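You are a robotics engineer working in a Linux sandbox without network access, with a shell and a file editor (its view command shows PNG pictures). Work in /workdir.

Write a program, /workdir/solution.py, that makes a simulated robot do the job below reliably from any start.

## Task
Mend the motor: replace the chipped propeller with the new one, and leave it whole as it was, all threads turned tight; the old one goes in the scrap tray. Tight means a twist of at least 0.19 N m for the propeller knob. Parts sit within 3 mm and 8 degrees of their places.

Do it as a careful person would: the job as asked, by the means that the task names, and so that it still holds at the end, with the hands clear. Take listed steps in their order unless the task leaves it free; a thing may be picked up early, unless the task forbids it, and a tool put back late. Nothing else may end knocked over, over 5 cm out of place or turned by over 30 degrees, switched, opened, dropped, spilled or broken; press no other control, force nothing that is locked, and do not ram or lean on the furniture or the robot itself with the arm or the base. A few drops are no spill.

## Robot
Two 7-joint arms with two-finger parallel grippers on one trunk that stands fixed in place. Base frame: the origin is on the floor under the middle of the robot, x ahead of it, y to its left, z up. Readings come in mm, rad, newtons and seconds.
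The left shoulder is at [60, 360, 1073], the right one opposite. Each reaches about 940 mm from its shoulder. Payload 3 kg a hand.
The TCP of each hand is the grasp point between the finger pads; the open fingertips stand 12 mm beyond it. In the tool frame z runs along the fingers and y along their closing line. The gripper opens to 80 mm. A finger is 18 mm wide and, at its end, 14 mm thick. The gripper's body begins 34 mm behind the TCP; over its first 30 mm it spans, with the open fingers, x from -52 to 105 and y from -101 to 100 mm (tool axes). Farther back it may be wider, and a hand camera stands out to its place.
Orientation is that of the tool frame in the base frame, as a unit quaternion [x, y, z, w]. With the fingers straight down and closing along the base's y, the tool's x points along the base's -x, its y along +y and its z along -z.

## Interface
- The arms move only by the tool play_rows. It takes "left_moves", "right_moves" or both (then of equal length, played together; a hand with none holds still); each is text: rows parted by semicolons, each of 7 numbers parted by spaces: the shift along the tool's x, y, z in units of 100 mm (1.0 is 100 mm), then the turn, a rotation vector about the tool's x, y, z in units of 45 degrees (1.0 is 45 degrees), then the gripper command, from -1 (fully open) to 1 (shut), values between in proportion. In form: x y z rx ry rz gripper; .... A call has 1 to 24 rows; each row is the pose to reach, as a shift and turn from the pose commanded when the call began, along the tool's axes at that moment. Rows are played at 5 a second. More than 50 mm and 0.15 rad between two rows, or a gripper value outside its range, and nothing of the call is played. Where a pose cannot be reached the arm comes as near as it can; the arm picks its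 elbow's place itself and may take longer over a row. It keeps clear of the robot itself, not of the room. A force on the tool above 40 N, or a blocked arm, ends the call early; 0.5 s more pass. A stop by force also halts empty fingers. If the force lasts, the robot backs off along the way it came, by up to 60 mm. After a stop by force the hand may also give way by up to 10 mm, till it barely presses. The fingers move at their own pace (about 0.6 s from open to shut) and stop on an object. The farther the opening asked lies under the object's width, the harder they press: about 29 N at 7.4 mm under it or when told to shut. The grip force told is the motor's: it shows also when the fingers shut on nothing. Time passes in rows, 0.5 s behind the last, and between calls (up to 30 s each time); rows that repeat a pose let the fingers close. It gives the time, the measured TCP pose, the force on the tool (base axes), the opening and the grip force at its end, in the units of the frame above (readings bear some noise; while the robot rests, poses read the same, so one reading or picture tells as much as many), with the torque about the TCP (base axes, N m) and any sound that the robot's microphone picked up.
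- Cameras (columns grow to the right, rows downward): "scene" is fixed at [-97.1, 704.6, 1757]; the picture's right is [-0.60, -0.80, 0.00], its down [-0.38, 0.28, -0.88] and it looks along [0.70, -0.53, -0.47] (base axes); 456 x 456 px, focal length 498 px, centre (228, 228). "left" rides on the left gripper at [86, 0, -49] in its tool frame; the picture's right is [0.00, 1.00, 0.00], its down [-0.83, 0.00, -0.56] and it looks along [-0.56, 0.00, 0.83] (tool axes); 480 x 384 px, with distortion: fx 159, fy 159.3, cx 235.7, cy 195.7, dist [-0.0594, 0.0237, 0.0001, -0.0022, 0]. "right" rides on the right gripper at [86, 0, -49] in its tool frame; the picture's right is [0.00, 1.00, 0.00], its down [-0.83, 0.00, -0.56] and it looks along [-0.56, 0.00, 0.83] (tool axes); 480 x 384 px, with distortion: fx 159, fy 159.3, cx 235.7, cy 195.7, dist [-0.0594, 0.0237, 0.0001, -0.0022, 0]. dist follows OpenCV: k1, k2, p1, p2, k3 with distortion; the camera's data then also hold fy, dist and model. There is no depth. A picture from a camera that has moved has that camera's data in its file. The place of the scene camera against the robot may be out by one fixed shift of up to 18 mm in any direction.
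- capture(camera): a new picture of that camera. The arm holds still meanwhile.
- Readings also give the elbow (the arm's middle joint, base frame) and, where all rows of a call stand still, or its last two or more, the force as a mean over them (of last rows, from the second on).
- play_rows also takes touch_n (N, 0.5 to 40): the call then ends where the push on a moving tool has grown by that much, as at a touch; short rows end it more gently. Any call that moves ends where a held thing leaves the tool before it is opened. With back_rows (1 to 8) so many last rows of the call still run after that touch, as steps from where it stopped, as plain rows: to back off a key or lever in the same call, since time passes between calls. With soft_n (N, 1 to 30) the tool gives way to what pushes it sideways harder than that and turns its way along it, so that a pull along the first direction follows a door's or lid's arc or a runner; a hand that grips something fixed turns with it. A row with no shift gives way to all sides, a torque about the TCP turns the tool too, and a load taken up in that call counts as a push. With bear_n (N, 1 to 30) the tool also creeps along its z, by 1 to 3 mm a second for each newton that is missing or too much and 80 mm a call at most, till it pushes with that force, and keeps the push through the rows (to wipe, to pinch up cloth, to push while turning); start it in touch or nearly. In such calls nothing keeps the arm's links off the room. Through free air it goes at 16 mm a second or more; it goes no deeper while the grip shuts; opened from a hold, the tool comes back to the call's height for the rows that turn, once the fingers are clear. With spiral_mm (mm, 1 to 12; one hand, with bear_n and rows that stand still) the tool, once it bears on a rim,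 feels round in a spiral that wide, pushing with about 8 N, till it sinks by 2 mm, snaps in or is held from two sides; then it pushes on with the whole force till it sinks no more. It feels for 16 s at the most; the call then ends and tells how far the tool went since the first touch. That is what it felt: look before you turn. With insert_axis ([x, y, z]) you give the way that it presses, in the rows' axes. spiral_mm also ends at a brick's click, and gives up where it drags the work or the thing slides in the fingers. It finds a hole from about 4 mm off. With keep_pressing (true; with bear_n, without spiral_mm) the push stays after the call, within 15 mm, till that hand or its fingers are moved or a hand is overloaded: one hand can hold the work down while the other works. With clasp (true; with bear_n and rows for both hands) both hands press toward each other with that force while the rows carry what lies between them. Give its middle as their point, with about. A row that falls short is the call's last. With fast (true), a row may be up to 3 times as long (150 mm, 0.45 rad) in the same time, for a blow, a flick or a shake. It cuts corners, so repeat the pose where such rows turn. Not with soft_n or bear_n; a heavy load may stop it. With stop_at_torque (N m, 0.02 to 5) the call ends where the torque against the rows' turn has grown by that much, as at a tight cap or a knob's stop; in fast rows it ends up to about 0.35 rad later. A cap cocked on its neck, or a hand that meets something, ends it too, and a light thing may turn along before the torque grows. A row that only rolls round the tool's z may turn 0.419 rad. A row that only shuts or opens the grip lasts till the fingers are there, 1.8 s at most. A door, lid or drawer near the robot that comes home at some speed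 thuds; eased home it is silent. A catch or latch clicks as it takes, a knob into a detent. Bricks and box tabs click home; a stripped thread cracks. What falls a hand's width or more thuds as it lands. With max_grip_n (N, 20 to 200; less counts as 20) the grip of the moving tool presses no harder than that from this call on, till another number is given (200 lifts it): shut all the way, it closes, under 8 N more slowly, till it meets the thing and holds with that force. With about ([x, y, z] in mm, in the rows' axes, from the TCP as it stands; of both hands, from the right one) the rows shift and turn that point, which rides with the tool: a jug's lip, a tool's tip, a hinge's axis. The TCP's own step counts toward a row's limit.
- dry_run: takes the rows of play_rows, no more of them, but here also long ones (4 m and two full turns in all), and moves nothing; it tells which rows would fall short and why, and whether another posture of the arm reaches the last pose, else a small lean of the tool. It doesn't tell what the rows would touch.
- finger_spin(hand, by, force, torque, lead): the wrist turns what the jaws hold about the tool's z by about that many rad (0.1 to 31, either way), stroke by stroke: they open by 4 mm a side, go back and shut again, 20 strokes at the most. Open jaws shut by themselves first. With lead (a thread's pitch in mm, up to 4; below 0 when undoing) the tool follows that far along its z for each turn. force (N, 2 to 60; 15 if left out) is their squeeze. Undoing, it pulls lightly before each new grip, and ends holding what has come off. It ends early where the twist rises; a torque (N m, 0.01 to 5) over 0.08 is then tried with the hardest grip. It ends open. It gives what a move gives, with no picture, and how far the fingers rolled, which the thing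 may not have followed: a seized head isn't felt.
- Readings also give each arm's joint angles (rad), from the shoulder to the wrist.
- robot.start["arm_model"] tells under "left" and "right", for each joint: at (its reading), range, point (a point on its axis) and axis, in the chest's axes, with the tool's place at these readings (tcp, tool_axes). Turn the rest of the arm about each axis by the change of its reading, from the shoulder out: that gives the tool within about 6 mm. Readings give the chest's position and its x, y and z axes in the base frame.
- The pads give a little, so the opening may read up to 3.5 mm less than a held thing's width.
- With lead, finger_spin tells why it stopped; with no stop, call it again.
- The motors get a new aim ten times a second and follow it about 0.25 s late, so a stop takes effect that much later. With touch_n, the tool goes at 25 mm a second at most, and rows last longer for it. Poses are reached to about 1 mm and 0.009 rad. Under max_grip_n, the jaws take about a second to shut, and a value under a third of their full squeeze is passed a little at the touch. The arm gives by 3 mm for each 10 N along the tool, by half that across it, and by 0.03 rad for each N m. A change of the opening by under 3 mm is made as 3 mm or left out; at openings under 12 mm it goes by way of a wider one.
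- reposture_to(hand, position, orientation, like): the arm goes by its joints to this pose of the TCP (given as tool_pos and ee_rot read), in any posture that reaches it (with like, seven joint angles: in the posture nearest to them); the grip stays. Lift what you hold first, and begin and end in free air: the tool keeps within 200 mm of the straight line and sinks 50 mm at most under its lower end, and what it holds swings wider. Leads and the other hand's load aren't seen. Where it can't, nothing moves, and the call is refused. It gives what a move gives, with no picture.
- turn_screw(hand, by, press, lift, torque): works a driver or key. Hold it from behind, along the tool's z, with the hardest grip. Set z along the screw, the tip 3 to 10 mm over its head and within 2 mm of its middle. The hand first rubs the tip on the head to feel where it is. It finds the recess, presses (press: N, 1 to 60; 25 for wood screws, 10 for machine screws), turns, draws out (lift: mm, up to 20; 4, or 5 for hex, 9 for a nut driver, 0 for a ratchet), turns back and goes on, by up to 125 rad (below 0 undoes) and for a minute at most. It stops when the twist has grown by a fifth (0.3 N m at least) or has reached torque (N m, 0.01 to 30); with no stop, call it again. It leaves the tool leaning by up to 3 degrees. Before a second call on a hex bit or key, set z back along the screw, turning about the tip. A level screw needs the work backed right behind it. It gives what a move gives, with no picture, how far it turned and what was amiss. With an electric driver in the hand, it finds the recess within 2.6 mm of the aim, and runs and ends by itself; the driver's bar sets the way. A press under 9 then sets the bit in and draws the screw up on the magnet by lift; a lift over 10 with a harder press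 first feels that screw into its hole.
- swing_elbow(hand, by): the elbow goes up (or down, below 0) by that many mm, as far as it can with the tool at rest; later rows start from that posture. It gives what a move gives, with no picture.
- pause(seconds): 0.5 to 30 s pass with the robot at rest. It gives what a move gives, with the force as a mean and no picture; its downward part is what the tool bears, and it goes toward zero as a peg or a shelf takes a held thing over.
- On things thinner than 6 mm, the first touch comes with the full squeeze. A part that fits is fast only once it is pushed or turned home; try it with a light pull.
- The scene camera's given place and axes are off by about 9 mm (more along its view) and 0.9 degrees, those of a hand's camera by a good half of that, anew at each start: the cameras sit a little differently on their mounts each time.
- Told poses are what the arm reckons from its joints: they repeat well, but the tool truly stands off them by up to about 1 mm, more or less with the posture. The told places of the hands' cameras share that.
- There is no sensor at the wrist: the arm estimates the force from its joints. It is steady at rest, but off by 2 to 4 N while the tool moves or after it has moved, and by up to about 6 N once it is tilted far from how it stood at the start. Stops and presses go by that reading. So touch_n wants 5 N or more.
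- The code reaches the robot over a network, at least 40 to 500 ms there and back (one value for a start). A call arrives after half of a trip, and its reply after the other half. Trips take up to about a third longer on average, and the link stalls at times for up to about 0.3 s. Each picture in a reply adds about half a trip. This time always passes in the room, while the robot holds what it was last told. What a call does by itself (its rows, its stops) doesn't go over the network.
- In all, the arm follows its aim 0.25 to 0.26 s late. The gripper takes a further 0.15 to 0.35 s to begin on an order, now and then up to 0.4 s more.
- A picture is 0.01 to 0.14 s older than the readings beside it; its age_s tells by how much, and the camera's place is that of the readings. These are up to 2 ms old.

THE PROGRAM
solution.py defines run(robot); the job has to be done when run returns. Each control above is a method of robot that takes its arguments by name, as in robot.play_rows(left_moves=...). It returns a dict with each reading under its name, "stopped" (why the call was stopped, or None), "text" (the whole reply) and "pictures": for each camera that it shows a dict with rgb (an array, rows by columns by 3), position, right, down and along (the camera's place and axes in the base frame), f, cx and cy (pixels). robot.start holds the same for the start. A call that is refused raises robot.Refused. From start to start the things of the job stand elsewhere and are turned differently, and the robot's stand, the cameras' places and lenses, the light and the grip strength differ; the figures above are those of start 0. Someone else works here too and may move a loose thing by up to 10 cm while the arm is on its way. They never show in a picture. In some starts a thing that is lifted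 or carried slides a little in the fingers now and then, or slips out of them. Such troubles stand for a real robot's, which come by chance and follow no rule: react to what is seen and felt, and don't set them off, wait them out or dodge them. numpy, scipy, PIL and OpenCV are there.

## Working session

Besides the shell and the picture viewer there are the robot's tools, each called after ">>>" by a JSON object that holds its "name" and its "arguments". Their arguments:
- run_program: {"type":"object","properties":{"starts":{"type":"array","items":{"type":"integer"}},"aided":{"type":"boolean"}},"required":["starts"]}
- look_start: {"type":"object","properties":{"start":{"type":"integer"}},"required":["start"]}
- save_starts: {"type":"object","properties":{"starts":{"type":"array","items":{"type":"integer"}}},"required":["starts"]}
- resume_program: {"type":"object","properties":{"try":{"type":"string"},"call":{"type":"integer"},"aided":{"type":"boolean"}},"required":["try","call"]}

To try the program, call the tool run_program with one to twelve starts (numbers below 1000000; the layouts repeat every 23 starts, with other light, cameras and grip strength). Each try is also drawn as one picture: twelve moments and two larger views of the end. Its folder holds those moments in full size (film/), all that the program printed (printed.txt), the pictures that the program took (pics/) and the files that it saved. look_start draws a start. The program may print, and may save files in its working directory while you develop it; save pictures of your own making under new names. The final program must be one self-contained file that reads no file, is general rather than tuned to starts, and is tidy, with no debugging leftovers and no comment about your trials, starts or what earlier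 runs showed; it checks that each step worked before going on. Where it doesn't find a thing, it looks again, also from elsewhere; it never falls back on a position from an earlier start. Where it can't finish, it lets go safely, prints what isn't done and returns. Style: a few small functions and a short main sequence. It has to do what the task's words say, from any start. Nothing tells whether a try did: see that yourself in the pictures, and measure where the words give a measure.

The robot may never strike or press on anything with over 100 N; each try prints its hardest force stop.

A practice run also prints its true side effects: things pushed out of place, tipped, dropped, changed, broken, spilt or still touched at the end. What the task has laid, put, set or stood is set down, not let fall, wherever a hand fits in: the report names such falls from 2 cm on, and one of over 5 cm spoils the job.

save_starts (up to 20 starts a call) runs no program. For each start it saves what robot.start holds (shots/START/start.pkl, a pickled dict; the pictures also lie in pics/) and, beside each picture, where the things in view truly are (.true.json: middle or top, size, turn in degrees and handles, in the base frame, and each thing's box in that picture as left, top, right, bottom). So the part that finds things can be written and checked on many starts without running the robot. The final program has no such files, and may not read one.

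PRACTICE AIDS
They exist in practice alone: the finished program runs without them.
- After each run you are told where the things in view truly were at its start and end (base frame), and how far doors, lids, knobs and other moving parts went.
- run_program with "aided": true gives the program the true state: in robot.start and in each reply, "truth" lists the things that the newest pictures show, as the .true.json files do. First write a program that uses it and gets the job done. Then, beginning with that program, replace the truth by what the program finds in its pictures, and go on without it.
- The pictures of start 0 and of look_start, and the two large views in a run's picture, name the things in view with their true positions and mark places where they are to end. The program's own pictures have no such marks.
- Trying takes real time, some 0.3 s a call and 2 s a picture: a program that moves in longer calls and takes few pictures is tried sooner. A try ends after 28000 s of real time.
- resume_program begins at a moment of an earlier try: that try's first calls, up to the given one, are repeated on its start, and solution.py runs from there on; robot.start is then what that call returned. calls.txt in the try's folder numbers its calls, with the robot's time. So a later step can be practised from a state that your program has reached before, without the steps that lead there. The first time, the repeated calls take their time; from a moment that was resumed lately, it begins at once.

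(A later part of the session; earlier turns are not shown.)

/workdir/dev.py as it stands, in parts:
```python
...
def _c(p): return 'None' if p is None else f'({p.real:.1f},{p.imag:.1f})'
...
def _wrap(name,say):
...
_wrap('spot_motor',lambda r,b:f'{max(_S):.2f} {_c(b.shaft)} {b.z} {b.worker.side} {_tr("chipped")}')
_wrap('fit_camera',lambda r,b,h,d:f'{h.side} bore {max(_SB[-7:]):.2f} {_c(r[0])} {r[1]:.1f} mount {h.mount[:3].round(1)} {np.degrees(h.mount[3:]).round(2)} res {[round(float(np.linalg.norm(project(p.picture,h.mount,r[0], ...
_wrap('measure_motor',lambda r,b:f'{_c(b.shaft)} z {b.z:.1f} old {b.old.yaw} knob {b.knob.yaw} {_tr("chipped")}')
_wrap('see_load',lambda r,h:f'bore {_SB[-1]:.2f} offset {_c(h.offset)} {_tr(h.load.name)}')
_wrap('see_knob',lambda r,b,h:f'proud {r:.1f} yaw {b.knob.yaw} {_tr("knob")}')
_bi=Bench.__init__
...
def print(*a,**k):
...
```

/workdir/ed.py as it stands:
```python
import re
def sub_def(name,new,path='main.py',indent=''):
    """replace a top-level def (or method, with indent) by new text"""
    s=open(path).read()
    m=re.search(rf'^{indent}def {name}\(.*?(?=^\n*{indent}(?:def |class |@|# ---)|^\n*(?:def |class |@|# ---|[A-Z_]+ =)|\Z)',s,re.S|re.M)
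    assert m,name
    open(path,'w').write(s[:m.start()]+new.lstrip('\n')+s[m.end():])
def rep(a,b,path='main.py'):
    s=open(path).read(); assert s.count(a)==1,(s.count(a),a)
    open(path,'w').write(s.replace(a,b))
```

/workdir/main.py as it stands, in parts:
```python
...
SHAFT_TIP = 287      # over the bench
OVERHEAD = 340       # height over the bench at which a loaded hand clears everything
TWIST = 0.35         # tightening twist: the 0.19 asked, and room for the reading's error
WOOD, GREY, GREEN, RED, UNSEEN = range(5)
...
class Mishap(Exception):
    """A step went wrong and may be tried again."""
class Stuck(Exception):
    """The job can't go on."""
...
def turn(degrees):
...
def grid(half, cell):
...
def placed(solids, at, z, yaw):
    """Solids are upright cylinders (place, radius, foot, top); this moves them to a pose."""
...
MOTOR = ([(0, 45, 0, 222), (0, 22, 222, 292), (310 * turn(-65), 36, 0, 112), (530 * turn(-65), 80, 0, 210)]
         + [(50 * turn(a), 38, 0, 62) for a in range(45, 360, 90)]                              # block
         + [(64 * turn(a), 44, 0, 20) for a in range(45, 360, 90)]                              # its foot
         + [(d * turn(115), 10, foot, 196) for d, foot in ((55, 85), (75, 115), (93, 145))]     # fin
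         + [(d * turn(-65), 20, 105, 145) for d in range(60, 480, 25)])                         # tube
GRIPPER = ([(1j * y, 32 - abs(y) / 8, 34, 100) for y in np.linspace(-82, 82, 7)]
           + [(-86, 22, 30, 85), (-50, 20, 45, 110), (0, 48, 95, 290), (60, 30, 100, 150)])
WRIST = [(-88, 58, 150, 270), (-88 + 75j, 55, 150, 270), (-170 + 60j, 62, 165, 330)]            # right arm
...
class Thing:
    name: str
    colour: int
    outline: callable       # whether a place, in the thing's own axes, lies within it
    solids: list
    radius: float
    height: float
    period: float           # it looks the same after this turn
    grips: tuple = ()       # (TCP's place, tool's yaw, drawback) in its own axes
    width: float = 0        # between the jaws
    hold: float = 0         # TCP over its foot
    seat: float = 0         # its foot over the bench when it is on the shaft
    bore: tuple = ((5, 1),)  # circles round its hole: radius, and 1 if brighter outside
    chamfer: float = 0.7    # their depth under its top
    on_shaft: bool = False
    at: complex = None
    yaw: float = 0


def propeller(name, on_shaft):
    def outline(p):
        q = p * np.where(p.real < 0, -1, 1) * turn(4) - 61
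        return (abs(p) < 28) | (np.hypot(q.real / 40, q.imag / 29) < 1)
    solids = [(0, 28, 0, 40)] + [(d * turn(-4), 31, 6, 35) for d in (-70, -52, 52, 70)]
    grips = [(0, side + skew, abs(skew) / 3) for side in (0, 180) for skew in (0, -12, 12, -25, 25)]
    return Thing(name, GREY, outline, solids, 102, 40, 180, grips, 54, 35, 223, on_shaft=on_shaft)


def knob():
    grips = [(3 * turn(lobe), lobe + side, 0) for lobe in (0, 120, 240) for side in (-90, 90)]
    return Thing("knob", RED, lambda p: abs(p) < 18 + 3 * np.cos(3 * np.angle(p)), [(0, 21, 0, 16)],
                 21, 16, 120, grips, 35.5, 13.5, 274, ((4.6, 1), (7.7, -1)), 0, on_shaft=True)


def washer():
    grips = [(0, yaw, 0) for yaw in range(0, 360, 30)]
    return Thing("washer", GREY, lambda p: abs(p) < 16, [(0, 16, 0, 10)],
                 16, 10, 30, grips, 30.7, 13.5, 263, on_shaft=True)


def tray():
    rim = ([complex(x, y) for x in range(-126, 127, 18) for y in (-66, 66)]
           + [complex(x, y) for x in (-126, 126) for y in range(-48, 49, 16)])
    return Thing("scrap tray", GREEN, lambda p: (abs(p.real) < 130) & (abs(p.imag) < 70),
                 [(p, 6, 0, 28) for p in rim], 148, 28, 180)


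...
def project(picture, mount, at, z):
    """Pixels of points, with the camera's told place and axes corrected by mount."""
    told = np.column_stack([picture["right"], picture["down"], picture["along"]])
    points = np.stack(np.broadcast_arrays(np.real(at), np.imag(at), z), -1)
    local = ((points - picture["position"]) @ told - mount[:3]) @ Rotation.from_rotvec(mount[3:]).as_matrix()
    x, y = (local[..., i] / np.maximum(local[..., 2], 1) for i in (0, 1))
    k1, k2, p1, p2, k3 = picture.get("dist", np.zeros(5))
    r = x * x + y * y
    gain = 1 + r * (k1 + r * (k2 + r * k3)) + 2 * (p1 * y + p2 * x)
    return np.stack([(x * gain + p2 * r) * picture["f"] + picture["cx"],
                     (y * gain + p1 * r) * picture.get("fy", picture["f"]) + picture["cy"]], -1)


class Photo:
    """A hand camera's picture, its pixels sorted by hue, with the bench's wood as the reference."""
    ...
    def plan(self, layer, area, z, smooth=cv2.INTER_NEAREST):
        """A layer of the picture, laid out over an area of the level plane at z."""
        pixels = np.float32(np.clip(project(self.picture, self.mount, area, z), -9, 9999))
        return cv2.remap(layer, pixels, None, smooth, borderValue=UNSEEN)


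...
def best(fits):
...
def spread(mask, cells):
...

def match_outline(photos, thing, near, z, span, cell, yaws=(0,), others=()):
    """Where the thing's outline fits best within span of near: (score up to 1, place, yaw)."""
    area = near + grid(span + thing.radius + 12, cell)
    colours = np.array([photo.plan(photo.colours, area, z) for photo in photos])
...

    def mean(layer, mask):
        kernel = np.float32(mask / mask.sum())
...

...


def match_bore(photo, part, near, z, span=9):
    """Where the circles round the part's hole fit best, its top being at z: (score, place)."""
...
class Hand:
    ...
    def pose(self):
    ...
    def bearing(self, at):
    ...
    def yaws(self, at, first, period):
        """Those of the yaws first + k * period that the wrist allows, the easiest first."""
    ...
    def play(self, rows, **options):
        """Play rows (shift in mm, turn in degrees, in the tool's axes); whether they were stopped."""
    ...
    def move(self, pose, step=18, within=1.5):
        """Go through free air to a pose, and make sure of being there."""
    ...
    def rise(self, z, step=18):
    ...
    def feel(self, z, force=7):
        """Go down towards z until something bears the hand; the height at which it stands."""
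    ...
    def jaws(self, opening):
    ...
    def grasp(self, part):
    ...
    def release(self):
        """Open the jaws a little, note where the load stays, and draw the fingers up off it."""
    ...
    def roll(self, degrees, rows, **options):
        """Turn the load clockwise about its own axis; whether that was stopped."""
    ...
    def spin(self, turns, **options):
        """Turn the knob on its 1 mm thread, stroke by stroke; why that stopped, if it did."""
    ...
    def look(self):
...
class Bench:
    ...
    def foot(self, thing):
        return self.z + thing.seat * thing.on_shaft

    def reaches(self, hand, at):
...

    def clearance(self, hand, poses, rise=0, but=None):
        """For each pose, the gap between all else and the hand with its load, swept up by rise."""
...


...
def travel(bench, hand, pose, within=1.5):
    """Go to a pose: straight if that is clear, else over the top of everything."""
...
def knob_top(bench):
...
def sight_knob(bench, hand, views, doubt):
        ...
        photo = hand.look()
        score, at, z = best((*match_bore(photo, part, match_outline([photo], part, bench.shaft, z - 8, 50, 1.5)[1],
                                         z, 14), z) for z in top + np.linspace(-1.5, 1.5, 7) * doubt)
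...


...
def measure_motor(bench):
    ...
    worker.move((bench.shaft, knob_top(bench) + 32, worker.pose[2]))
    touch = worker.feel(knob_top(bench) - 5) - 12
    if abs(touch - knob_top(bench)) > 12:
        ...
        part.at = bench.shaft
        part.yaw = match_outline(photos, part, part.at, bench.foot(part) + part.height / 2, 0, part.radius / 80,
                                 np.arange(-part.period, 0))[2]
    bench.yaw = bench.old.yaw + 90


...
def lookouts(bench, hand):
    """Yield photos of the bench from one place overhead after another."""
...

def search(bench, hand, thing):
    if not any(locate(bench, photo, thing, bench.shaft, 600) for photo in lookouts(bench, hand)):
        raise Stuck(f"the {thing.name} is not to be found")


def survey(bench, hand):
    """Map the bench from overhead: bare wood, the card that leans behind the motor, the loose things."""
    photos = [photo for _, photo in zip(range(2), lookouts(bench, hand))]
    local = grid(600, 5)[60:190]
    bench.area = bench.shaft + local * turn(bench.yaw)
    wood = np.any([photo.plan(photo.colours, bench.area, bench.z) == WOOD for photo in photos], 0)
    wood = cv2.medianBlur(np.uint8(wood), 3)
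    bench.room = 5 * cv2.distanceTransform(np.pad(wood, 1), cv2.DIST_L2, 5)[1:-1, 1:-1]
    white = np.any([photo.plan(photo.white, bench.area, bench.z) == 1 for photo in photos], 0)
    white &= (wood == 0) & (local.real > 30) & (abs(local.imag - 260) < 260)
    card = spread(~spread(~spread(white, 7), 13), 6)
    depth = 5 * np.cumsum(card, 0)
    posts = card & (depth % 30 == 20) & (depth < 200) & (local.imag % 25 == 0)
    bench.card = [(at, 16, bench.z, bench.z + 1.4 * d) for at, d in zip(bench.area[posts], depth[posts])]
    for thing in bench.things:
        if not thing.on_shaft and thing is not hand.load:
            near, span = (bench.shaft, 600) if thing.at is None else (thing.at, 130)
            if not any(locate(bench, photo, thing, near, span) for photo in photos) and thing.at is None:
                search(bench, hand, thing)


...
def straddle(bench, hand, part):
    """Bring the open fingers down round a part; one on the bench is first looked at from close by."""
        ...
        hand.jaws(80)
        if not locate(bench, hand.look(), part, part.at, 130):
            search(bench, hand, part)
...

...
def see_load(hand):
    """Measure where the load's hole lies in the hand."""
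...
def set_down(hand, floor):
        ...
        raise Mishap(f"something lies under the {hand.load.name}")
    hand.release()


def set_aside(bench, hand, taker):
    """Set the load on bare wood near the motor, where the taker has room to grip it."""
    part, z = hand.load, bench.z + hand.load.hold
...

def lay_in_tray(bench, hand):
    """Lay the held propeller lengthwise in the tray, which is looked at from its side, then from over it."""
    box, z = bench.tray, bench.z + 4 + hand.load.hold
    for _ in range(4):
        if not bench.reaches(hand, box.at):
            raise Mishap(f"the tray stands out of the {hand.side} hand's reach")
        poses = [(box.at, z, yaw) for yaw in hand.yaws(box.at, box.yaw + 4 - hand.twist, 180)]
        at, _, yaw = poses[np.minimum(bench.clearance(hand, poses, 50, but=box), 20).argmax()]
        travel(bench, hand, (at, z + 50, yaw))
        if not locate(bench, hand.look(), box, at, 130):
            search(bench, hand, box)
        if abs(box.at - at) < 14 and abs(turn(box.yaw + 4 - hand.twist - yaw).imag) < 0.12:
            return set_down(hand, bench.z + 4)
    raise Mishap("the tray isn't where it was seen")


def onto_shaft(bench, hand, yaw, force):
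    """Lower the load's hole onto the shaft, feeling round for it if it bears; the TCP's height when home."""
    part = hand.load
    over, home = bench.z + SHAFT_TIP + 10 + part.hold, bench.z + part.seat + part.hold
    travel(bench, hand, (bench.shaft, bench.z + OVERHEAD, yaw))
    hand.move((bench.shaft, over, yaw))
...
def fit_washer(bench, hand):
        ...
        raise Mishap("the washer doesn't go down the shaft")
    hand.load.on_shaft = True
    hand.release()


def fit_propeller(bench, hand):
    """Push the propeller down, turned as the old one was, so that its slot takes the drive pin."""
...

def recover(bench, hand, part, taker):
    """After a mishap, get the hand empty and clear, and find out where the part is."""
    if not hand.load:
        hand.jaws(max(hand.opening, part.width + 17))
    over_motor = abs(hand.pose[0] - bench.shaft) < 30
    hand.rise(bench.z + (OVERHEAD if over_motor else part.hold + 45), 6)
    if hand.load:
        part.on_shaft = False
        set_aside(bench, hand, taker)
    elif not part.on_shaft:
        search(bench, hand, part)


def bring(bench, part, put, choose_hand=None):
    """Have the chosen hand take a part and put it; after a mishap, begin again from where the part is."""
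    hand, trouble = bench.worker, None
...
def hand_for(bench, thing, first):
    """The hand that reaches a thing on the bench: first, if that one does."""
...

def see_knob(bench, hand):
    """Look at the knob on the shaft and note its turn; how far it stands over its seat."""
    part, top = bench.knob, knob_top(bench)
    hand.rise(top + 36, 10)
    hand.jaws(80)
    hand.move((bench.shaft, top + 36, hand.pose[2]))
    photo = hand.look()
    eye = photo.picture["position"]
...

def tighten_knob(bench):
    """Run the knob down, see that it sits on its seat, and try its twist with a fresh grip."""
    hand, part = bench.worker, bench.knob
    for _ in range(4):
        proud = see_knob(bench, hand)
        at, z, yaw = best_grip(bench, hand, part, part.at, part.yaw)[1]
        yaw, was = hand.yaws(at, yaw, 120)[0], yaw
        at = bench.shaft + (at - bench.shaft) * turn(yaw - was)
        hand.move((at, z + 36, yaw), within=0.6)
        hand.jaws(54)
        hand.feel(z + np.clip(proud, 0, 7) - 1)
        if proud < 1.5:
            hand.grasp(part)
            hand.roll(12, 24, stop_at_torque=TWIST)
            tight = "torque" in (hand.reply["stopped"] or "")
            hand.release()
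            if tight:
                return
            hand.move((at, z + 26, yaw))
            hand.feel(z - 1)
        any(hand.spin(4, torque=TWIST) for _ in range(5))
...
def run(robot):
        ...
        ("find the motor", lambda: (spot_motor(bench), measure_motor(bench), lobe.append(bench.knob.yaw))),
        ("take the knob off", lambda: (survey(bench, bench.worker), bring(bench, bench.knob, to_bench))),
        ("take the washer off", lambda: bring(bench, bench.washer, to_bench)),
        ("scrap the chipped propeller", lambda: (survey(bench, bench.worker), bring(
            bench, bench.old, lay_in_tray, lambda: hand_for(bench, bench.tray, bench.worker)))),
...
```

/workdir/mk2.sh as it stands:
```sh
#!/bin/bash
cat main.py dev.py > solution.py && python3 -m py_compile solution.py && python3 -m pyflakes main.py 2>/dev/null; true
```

```bash
cd /workdir && python3 - <<'EOF'
from ed import *
rep('''    x, y = (local[..., i] / np.maximum(local[..., 2], 1) for i in (0, 1))
''','''    depth = np.maximum(local[..., 2], np.hypot(local[..., 0], local[..., 1]) / 3 + 1e-6)
    x, y = local[..., 0] / depth, local[..., 1] / depth
''')
sub_def('hide','''
    def past(self, solids):
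        """The colours, with whatever these solids cover counted as unseen."""
        colours = self.colours.copy()
        for at, radius, foot, top in solids:
            rims = project(self.picture, self.mount, at + radius * turn(np.arange(0, 360, 30)), [[foot], [top]])
            cv2.fillConvexPoly(colours, cv2.convexHull(np.int32(rims.reshape(-1, 2))), UNSEEN)
        return np.where(self.colours == WOOD, self.colours, colours)
''',indent='    ')
rep('''        pixels = np.float32(np.clip(project(self.picture, self.mount, area, z), -9, 9999))
''','''        pixels = np.float32(project(self.picture, self.mount, area, z))
''')
sub_def('match_outline','''
def match_outline(photos, thing, near, foot, span, cell, yaws=(0,), others=()):
    """Where the thing's outline fits best within span of near: (score up to 1, place, yaw)."""
    area = near + grid(span + thing.radius + 12, cell)
    colours = np.array([[photo.plan(layer, area, foot + level) for level in thing.levels]
                        for photo in photos for layer in [photo.past(others)]])
    same, other = (colours == thing.colour).all(1), ((colours != thing.colour) & (colours != UNSEEN)).any(1)
    votes, seen = np.float32(same.mean(0) - other.mean(0)), np.float32((same | other).mean(0))

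    def mean(mask):
        kernel = np.float32(mask / mask.sum())
        return cv2.filter2D(votes, -1, kernel) / np.maximum(cv2.filter2D(seen, -1, kernel), 0.3) ** 0.5

    fits = []
    for yaw in yaws:
        shape = thing.outline(grid(thing.radius + 12, cell) / turn(yaw))
        score = (mean(shape) - mean(spread(shape, 11 / cell) & ~shape)) / 2 - 2 * (abs(area - near) > span)
        fits.append((score.max(), area.flat[score.argmax()], yaw))
    return best(fits)
''')
rep('''    solids: list
''','''    levels: tuple           # heights over its foot at which it has that outline
    solids: list
''')
rep("Thing(name, GREY, outline, solids,","Thing(name, GREY, outline, (20,), solids,")
rep("np.angle(p)), [(0, 21, 0, 16)],","np.angle(p)), (2, 14), [(0, 21, 0, 16)],")
rep("abs(p) < 16, [(0, 16, 0, 10)],","abs(p) < 16, (1, 9), [(0, 16, 0, 10)],")
rep("lambda p: (abs(p.real) < 130) & (abs(p.imag) < 70),\n","lambda p: (abs(p.real) < 129) & (abs(p.imag) < 69), (2, 26),\n")
rep('''    on_shaft: bool = False
''','''    on_shaft: bool = False
    proud: float = 0        # how far over its seat it is there
''')
rep("z - 8, 50, 1.5)[1],","z - 16, 50, 1.5)[1],")
rep("bench.foot(part) + part.height / 2, 0, part.radius / 80,\n                                 np","bench.foot(part), 0, part.radius / 80, np")
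rep("return self.z + thing.seat * thing.on_shaft","return self.z + (thing.seat + thing.proud) * thing.on_shaft")
sub_def('clearance','''
    def solids(self, but):
        """All that stands on the bench, but for one thing."""
        solids = placed(MOTOR, self.shaft, self.z, self.yaw) + self.card
        for thing in self.things:
            if thing.at is not None and thing not in (but, self.worker.load, self.helper.load):
                solids += placed(thing.solids, thing.at, self.foot(thing), thing.yaw)
        return solids

    def clearance(self, hand, poses, rise=0, but=None):
        """For each pose, the gap between all else and the hand with its load, swept up by rise."""
        own = GRIPPER + [(side * 48j, 13, -12, 34) for side in (-1, 1)]
        if hand.load:
            own += placed(hand.load.solids, hand.offset, -hand.load.hold, hand.twist)
        wrist = [(complex(p.real, -hand.sign * p.imag), *size) for p, *size in WRIST]
        a = np.array([placed(own, *pose) + placed(wrist, *pose[:2], hand.bearing(pose[0])) for pose in poses])
        a, b = a.transpose(2, 0, 1)[..., None], np.array(self.solids(but)).T
        gaps = [abs(a[0] - b[0]) - (a[1] + b[1]).real, (a[2] - b[3]).real, (b[2] - a[3]).real - rise]
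        return np.max(gaps, 0).min((1, 2))
''',indent='    ')
sub_def('locate','''
def locate(bench, photos, thing, near, span):
    """Look for a thing lying on the bench within span of near, and note its pose; whether it is there."""
    others, (cell, step) = bench.solids(thing), (5, 10) if thing.radius > 50 else (2.5, 30)
    _, at, yaw = match_outline(photos, thing, near, bench.z, span, cell, np.arange(0, thing.period, step), others)
    score, at, yaw = match_outline(photos, thing, at, bench.z, 8, thing.radius / 70,
                                   yaw + np.linspace(-step, step, 31), others)
    if score < 0.5:
        return False
    if thing.grips and np.linalg.norm(photos[0].picture["position"] - np.array([at.real, at.imag, bench.z])) < 200:
        score, at = match_bore(photos[0], thing, at, bench.z + thing.height)
        if score < 0.2:
            return False
    thing.at, thing.yaw = at, yaw
    return True
''')
sub_def('search','''
def search(bench, hand, thing):
    """Look from one place after another, until two pictures agree on where the thing is."""
    photos = []
    for photo in lookouts(bench, hand):
        photos.append(photo)
        if len(photos) > 1 and locate(bench, photos[-2:], thing, bench.shaft, 600):
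            return
    raise Stuck(f"the {thing.name} is not to be found")
''')
sub_def('survey','''
def survey(bench, hand):
    """Map the bench from overhead: bare wood, the card that leans behind the motor, the loose things."""
    photos = [photo for _, photo in zip(range(2), lookouts(bench, hand))]
    local = grid(600, 5)[60:190]
    bench.area = bench.shaft + local * turn(bench.yaw)
    wood = np.array([cv2.medianBlur(photo.plan(photo.bare, bench.area, bench.z), 3) == 1 for photo in photos])
    wood = wood.any(0) & (wood.all(0).mean(1, keepdims=True) > 0.25)
    bench.room = 5 * cv2.distanceTransform(np.pad(np.uint8(wood), 1), cv2.DIST_L2, 5)[1:-1, 1:-1]
    white = np.any([photo.plan(photo.white, bench.area, bench.z) == 1 for photo in photos], 0)
    white &= ~wood & (local.real > 30) & (abs(local.imag - 260) < 260)
    card = spread(~spread(~spread(white, 7), 13), 6)
    depth = 5 * np.cumsum(card, 0)
    posts = card & (depth % 30 == 20) & (depth < 200) & (local.imag % 25 == 0)
    bench.card = [(at, 16, bench.z, bench.z + 1.4 * d) for at, d in zip(bench.area[posts], depth[posts])]
    for thing in bench.things:
        near, span = (bench.shaft, 600) if thing.at is None else (thing.at, 130)
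        if not thing.on_shaft and not locate(bench, photos, thing, near, span):
            search(bench, hand, thing)
''')
rep("locate(bench, hand.look(), part, part.at, 130)","locate(bench, [hand.look()], part, part.at, 130)")
sub_def('lay_in_tray','''
def lay_in_tray(bench, hand):
    """Lay the held propeller lengthwise in the tray, with a last look just before and one after."""
    box, part, z = bench.tray, hand.load, bench.z + 4 + hand.load.hold
    for _ in range(3):
        if not bench.reaches(hand, box.at):
            raise Mishap(f"the tray stands out of the {hand.side} hand's reach")
        poses = [(box.at, z, yaw) for yaw in hand.yaws(box.at, box.yaw + 4 - hand.twist, 180)]
        at, _, yaw = poses[np.minimum(bench.clearance(hand, poses, 50, but=box), 20).argmax()]
        travel(bench, hand, (at, z + 60, yaw))
        if not locate(bench, [hand.look()], box, at, 6):
            search(bench, hand, box)
        if abs(box.at - at) < 15:
            break
    travel(bench, hand, (box.at, z + 36, yaw))
    set_down(hand, bench.z + 4)
    survey(bench, hand)
    ends = (part.at + np.array([-85, 85]) * turn(part.yaw) - box.at) / turn(box.yaw)
    if not box.outline(ends).all():
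        raise Mishap(f"the {part.name} doesn't lie within the tray")
''')
sub_def('onto_shaft','''
def probe(bench, part, force=7):
    """Press on the part, a finger either side of the shaft; note whether it is there and how proud."""
    hand, top = bench.worker, bench.z + part.seat + part.height + FINGERTIP
    hand.move((bench.shaft, *hand.pose[1:]))
    hand.jaws(17)
    part.at, part.proud = bench.shaft, hand.feel(top - 4 - 0.6 * force, force) - top
    part.on_shaft = part.proud > -4
    hand.rise(max(hand.pose[1], bench.z + SHAFT_TIP) + 30, 10)


def press_home(bench, part, force):
    probe(bench, part, force)
    if abs(part.proud) > 1.8:
        raise Mishap(f"the {part.name} isn't on its seat")


def onto_shaft(bench, hand, yaw, force):
    """Lower the load's hole onto the shaft, feeling round for it if it bears; the TCP's height when home."""
    part = hand.load
    over, home = bench.z + SHAFT_TIP + 10 + part.hold, bench.z + part.seat + part.hold
    travel(bench, hand, (bench.shaft, bench.z + OVERHEAD, yaw))
    hand.move((bench.shaft, over, yaw))
    see_load(hand)
    hand.move((bench.shaft - hand.offset * turn(yaw), over - 3, yaw), within=0.45)
    if hand.feel(home - 6) > home + 3:
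        hand.play([np.zeros(6)] * 5, bear_n=force, spiral_mm=4)
    return home
''')
rep('''TWIST = 0.35''','''FINGERTIP = 12       # beyond the TCP
TWIST = 0.35''')
rep("worker.feel(knob_top(bench) - 5) - 12","worker.feel(knob_top(bench) - 5) - FINGERTIP")
rep('''    hand.load.on_shaft = True
    hand.release()


def fit_propeller''','''    hand.release()
    press_home(bench, bench.washer, 12)


def fit_propeller''')
rep('''            hand.load.on_shaft = True
            return hand.release()
''','''            hand.release()
            return press_home(bench, bench.new, 28)
''')
sub_def('recover','''
def recover(bench, hand, part, taker):
    """After a mishap, get the hand empty and clear, and find out where the part is."""
    if not hand.load:
        hand.jaws(max(hand.opening, part.width + 17))
    over_motor = abs(hand.pose[0] - bench.shaft) < 15
    hand.rise(bench.z + (OVERHEAD if over_motor else part.hold + 45), 6)
    if hand.load:
        part.on_shaft = False
        return set_aside(bench, hand, taker)
    if over_motor and hand is bench.worker:
        probe(bench, part)
    if not part.on_shaft:
        search(bench, hand, part)
''')
sub_def('see_knob','''
def see_knob(bench, hand):
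    """Look at the knob on the shaft and note its turn."""
    part = bench.knob
    hand.jaws(80)
    part.yaw = match_outline([hand.look()], part, part.at, bench.foot(part), 2, 0.4, range(0, 120, 2))[2]
''')
sub_def('tighten_knob','''
def tighten_knob(bench):
    """Run the knob down, feel that it is on its seat, and try its twist with a fresh grip."""
    hand, part = bench.worker, bench.knob
    for _ in range(4):
        probe(bench, part)
        see_knob(bench, hand)
        straddle(bench, hand, part)
        if part.proud < 1.8:
            hand.grasp(part)
            hand.roll(12, 24, stop_at_torque=TWIST)
            tight = "torque" in (hand.reply["stopped"] or "")
            hand.release()
            if tight:
                return
            straddle(bench, hand, part)
        any(hand.spin(4, torque=TWIST) for _ in range(5))
        hand.rise(knob_top(bench) + 30, 10)
    raise Stuck("the knob doesn't come tight on its seat")
''')
rep('''lambda: (survey(bench, bench.worker), bring(
            bench, bench.old, lay_in_tray, lambda: hand_for(bench, bench.tray, bench.worker)))),''','''lambda: bring(
            bench, bench.old, lay_in_tray, lambda: hand_for(bench, bench.tray, bench.worker))),''')
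rep("_wrap('see_knob',lambda r,b,h:f'proud {r:.1f} yaw","_wrap('probe',lambda r,b,t,*a:f'{t.name} proud {t.proud:.1f}')\n_wrap('see_knob',lambda r,b,h:f'yaw",'dev.py')
rep("_wrap('fit_camera',lambda r,b,h,d:f'{h.side} bore {max(_SB[-7:]):.2f} {_c(r[0])} {r[1]:.1f} mount {h.mount[:3].round(1)} {np.degrees(h.mount[3:]).round(2)} res {[round(float(np.linalg.norm(project(p.picture,h.mount,r[0],r[1]+290)-u)),2) for p,u in h.sights]}')","_wrap('sight_knob',lambda r,b,h,*a:f'{h.side} n={r} {_c(b.shaft)} {b.z:.1f} mount {h.mount[:3].round(1)} {np.degrees(h.mount[3:]).round(2)} res {[round(float(np.linalg.norm(project(p.picture,h.mount,b.shaft,b.z+290)-u)),2) for p,u in h.sights]}')",'dev.py')
EOF
cat > h4.py <<'EOF'
import pickle,sys,time
from main import *
class B(Bench):
    def __init__(s,r):
        d=pickle.load(open(r+'/bench.pkl','rb'))
        s.knob,s.washer,s.tray=knob(),washer(),tray(); s.old,s.new=propeller('chipped propeller',True),propeller('new propeller',False)
        s.things=[s.knob,s.washer,s.old,s.new,s.tray]
        s.z,s.shaft,s.yaw,s.card,s.area,s.room=[d[k] for k in 'z shaft yaw card area room'.split()]
        class H: load=None
        s.worker=s.helper=H()
def load(r):
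    L={e['name']:e for e in pickle.load(open(r+'/log.pkl','rb'))}
    P={k:Photo(e['pic'],e['mount'],e['rep'][e['side']+'_grasp_force']>8) for k,e in L.items()}
    return B(r),L,P
import main
_mo=main.match_outline; S=[]
def mo(*a,**k):
    r=_mo(*a,**k); S.append(r); return r
main.match_outline=mo
if __name__=='__main__':
    b,L,P=load('runs/012_start2')
    for names,t,near,span in [(['79','81'],b.tray,b.shaft,600),(['79','81'],b.new,b.shaft,600),(['79','81'],b.knob,b.shaft,600),(['79','81'],b.washer,b.shaft,600),(['96','98'],b.tray,b.shaft,600),(['94'],b.tray,711-329j,6),(['102'],b.tray,711-329j,6),(['102'],b.tray,751-329j,6),(['125'],b.old,b.shaft,600),(['43','45'],b.washer,b.shaft,600)]:
        t0=time.time(); r=locate(b,[P[n] for n in names],t,near,span); print(names,t.name,r,'%.2f'%S[-1][0],np.round(S[-1][1],1),round(S[-1][2],1),'%.1fs'%(time.time()-t0))
EOF
python3 h4.py; ./mk2.sh
```

```text
['79', '81'] scrap tray True 0.90 (713.6-328j) 112.0 0.9s
['79', '81'] new propeller True 0.75 (620+120.6j) 168.7 0.8s
['79', '81'] knob True 0.77 (551.7-183.9j) 80.0 0.9s
['79', '81'] washer True 0.93 (538.8-301.8j) -12.0 0.9s
['96', '98'] scrap tray True 0.67 (711.4-330.1j) 112.0 0.9s
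['94'] scrap tray False 0.37 (713.1-334j) 111.3 0.4s
['102'] scrap tray False 0.40 (711-324j) 112.7 0.4s
['102'] scrap tray False 0.20 (739.7-324.8j) 129.3 0.4s
['125'] chipped propeller False 0.42 (717.1+483.5j) 17.3 0.7s
['43', '45'] washer False 0.43 (881.5-19.8j) -30.0 0.9s
```

```bash
cd /workdir && python3 - <<'EOF'
from ed import *
rep('''        if not locate(bench, [hand.look()], box, at, 6):
            search(bench, hand, box)
        if abs(box.at - at) < 15:
            break
    travel(bench, hand, (box.at, z + 36, yaw))
    set_down''','''        photo, local = hand.look(), grid(130, 3)
        below = photo.plan(photo.colours, at + local * turn(box.yaw), bench.z + 14)[box.outline(1.1 * local)]
        if np.sum(below == GREEN) > 20 * np.sum(below == WOOD):
            break
        search(bench, hand, box)
    else:
        raise Mishap("the tray isn't where it was seen")
    set_down''')
EOF
./mk2.sh
```

```text
(no output)
```

>>> {"name": "run_program", "arguments": {"starts": [2,3], "aided": true}}

```text
start 2: the program ran to its end; ended at 745 s after 230 calls; force stops 0; side effects: none; picture: runs/013_start2/film.png
truly, at the start (base frame, mm): new propeller middle [621.0, 119.0, 760.0], turned 169.0 degrees; propeller knob middle [714.0, -61.0, 1022.0], turned -88.0 degrees; chipped propeller middle [714.0, -58.0, 983.0], turned -88.0 degrees; scrap tray top [711.0, -329.0, 744.0], turned -68.0 degrees
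truly, at the end (base frame, mm): new propeller middle [714.0, -58.0, 983.0], turned -89.0 degrees; anode washer middle [714.0, -58.0, 1008.0], turned -88.0 degrees; propeller knob middle [713.0, -61.0, 1022.0], turned -94.0 degrees; chipped propeller middle [710.0, -327.0, 764.0], turned -63.0 degrees; scrap tray top [711.0, -329.0, 744.0], turned -68.0 degrees
Done: find the motor.
Done: take the knob off.
Done: take the washer off.
Done: scrap the chipped propeller.
Done: fit the new propeller.
Done: put the washer back.
Done: put the knob back.
Done: tighten the knob.

start 3: the program ran to its end; ended at 818 s after 274 calls; force stops 1, the hardest at 40 N; side effects: none; picture: runs/013_start3/film.png
truly, at the start (base frame, mm): new propeller middle [592.0, 180.0, 760.0], turned 110.0 degrees; anode washer middle [679.0, -63.0, 1008.0], turned -97.0 degrees; propeller knob middle [679.0, -65.0, 1022.0], turned -97.0 degrees; chipped propeller middle [679.0, -63.0, 983.0], turned -97.0 degrees; scrap tray top [623.0, -357.0, 744.0], turned -113.0 degrees
truly, at the end (base frame, mm): new propeller middle [679.0, -62.0, 983.0], turned 83.0 degrees; anode washer middle [679.0, -62.0, 1008.0], turned -13.0 degrees; propeller knob middle [679.0, -65.0, 1022.0], turned -94.0 degrees; chipped propeller middle [624.0, -359.0, 764.0], turned -108.0 degrees; scrap tray top [623.0, -357.0, 744.0], turned -113.0 degrees
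Done: find the motor.
Done: take the knob off.
Done: take the washer off.
Done: scrap the chipped propeller.
Trying again: the new propeller doesn't go home.
Done: fit the new propeller.
Done: put the washer back.
Done: put the knob back.
Done: tighten the knob.
```

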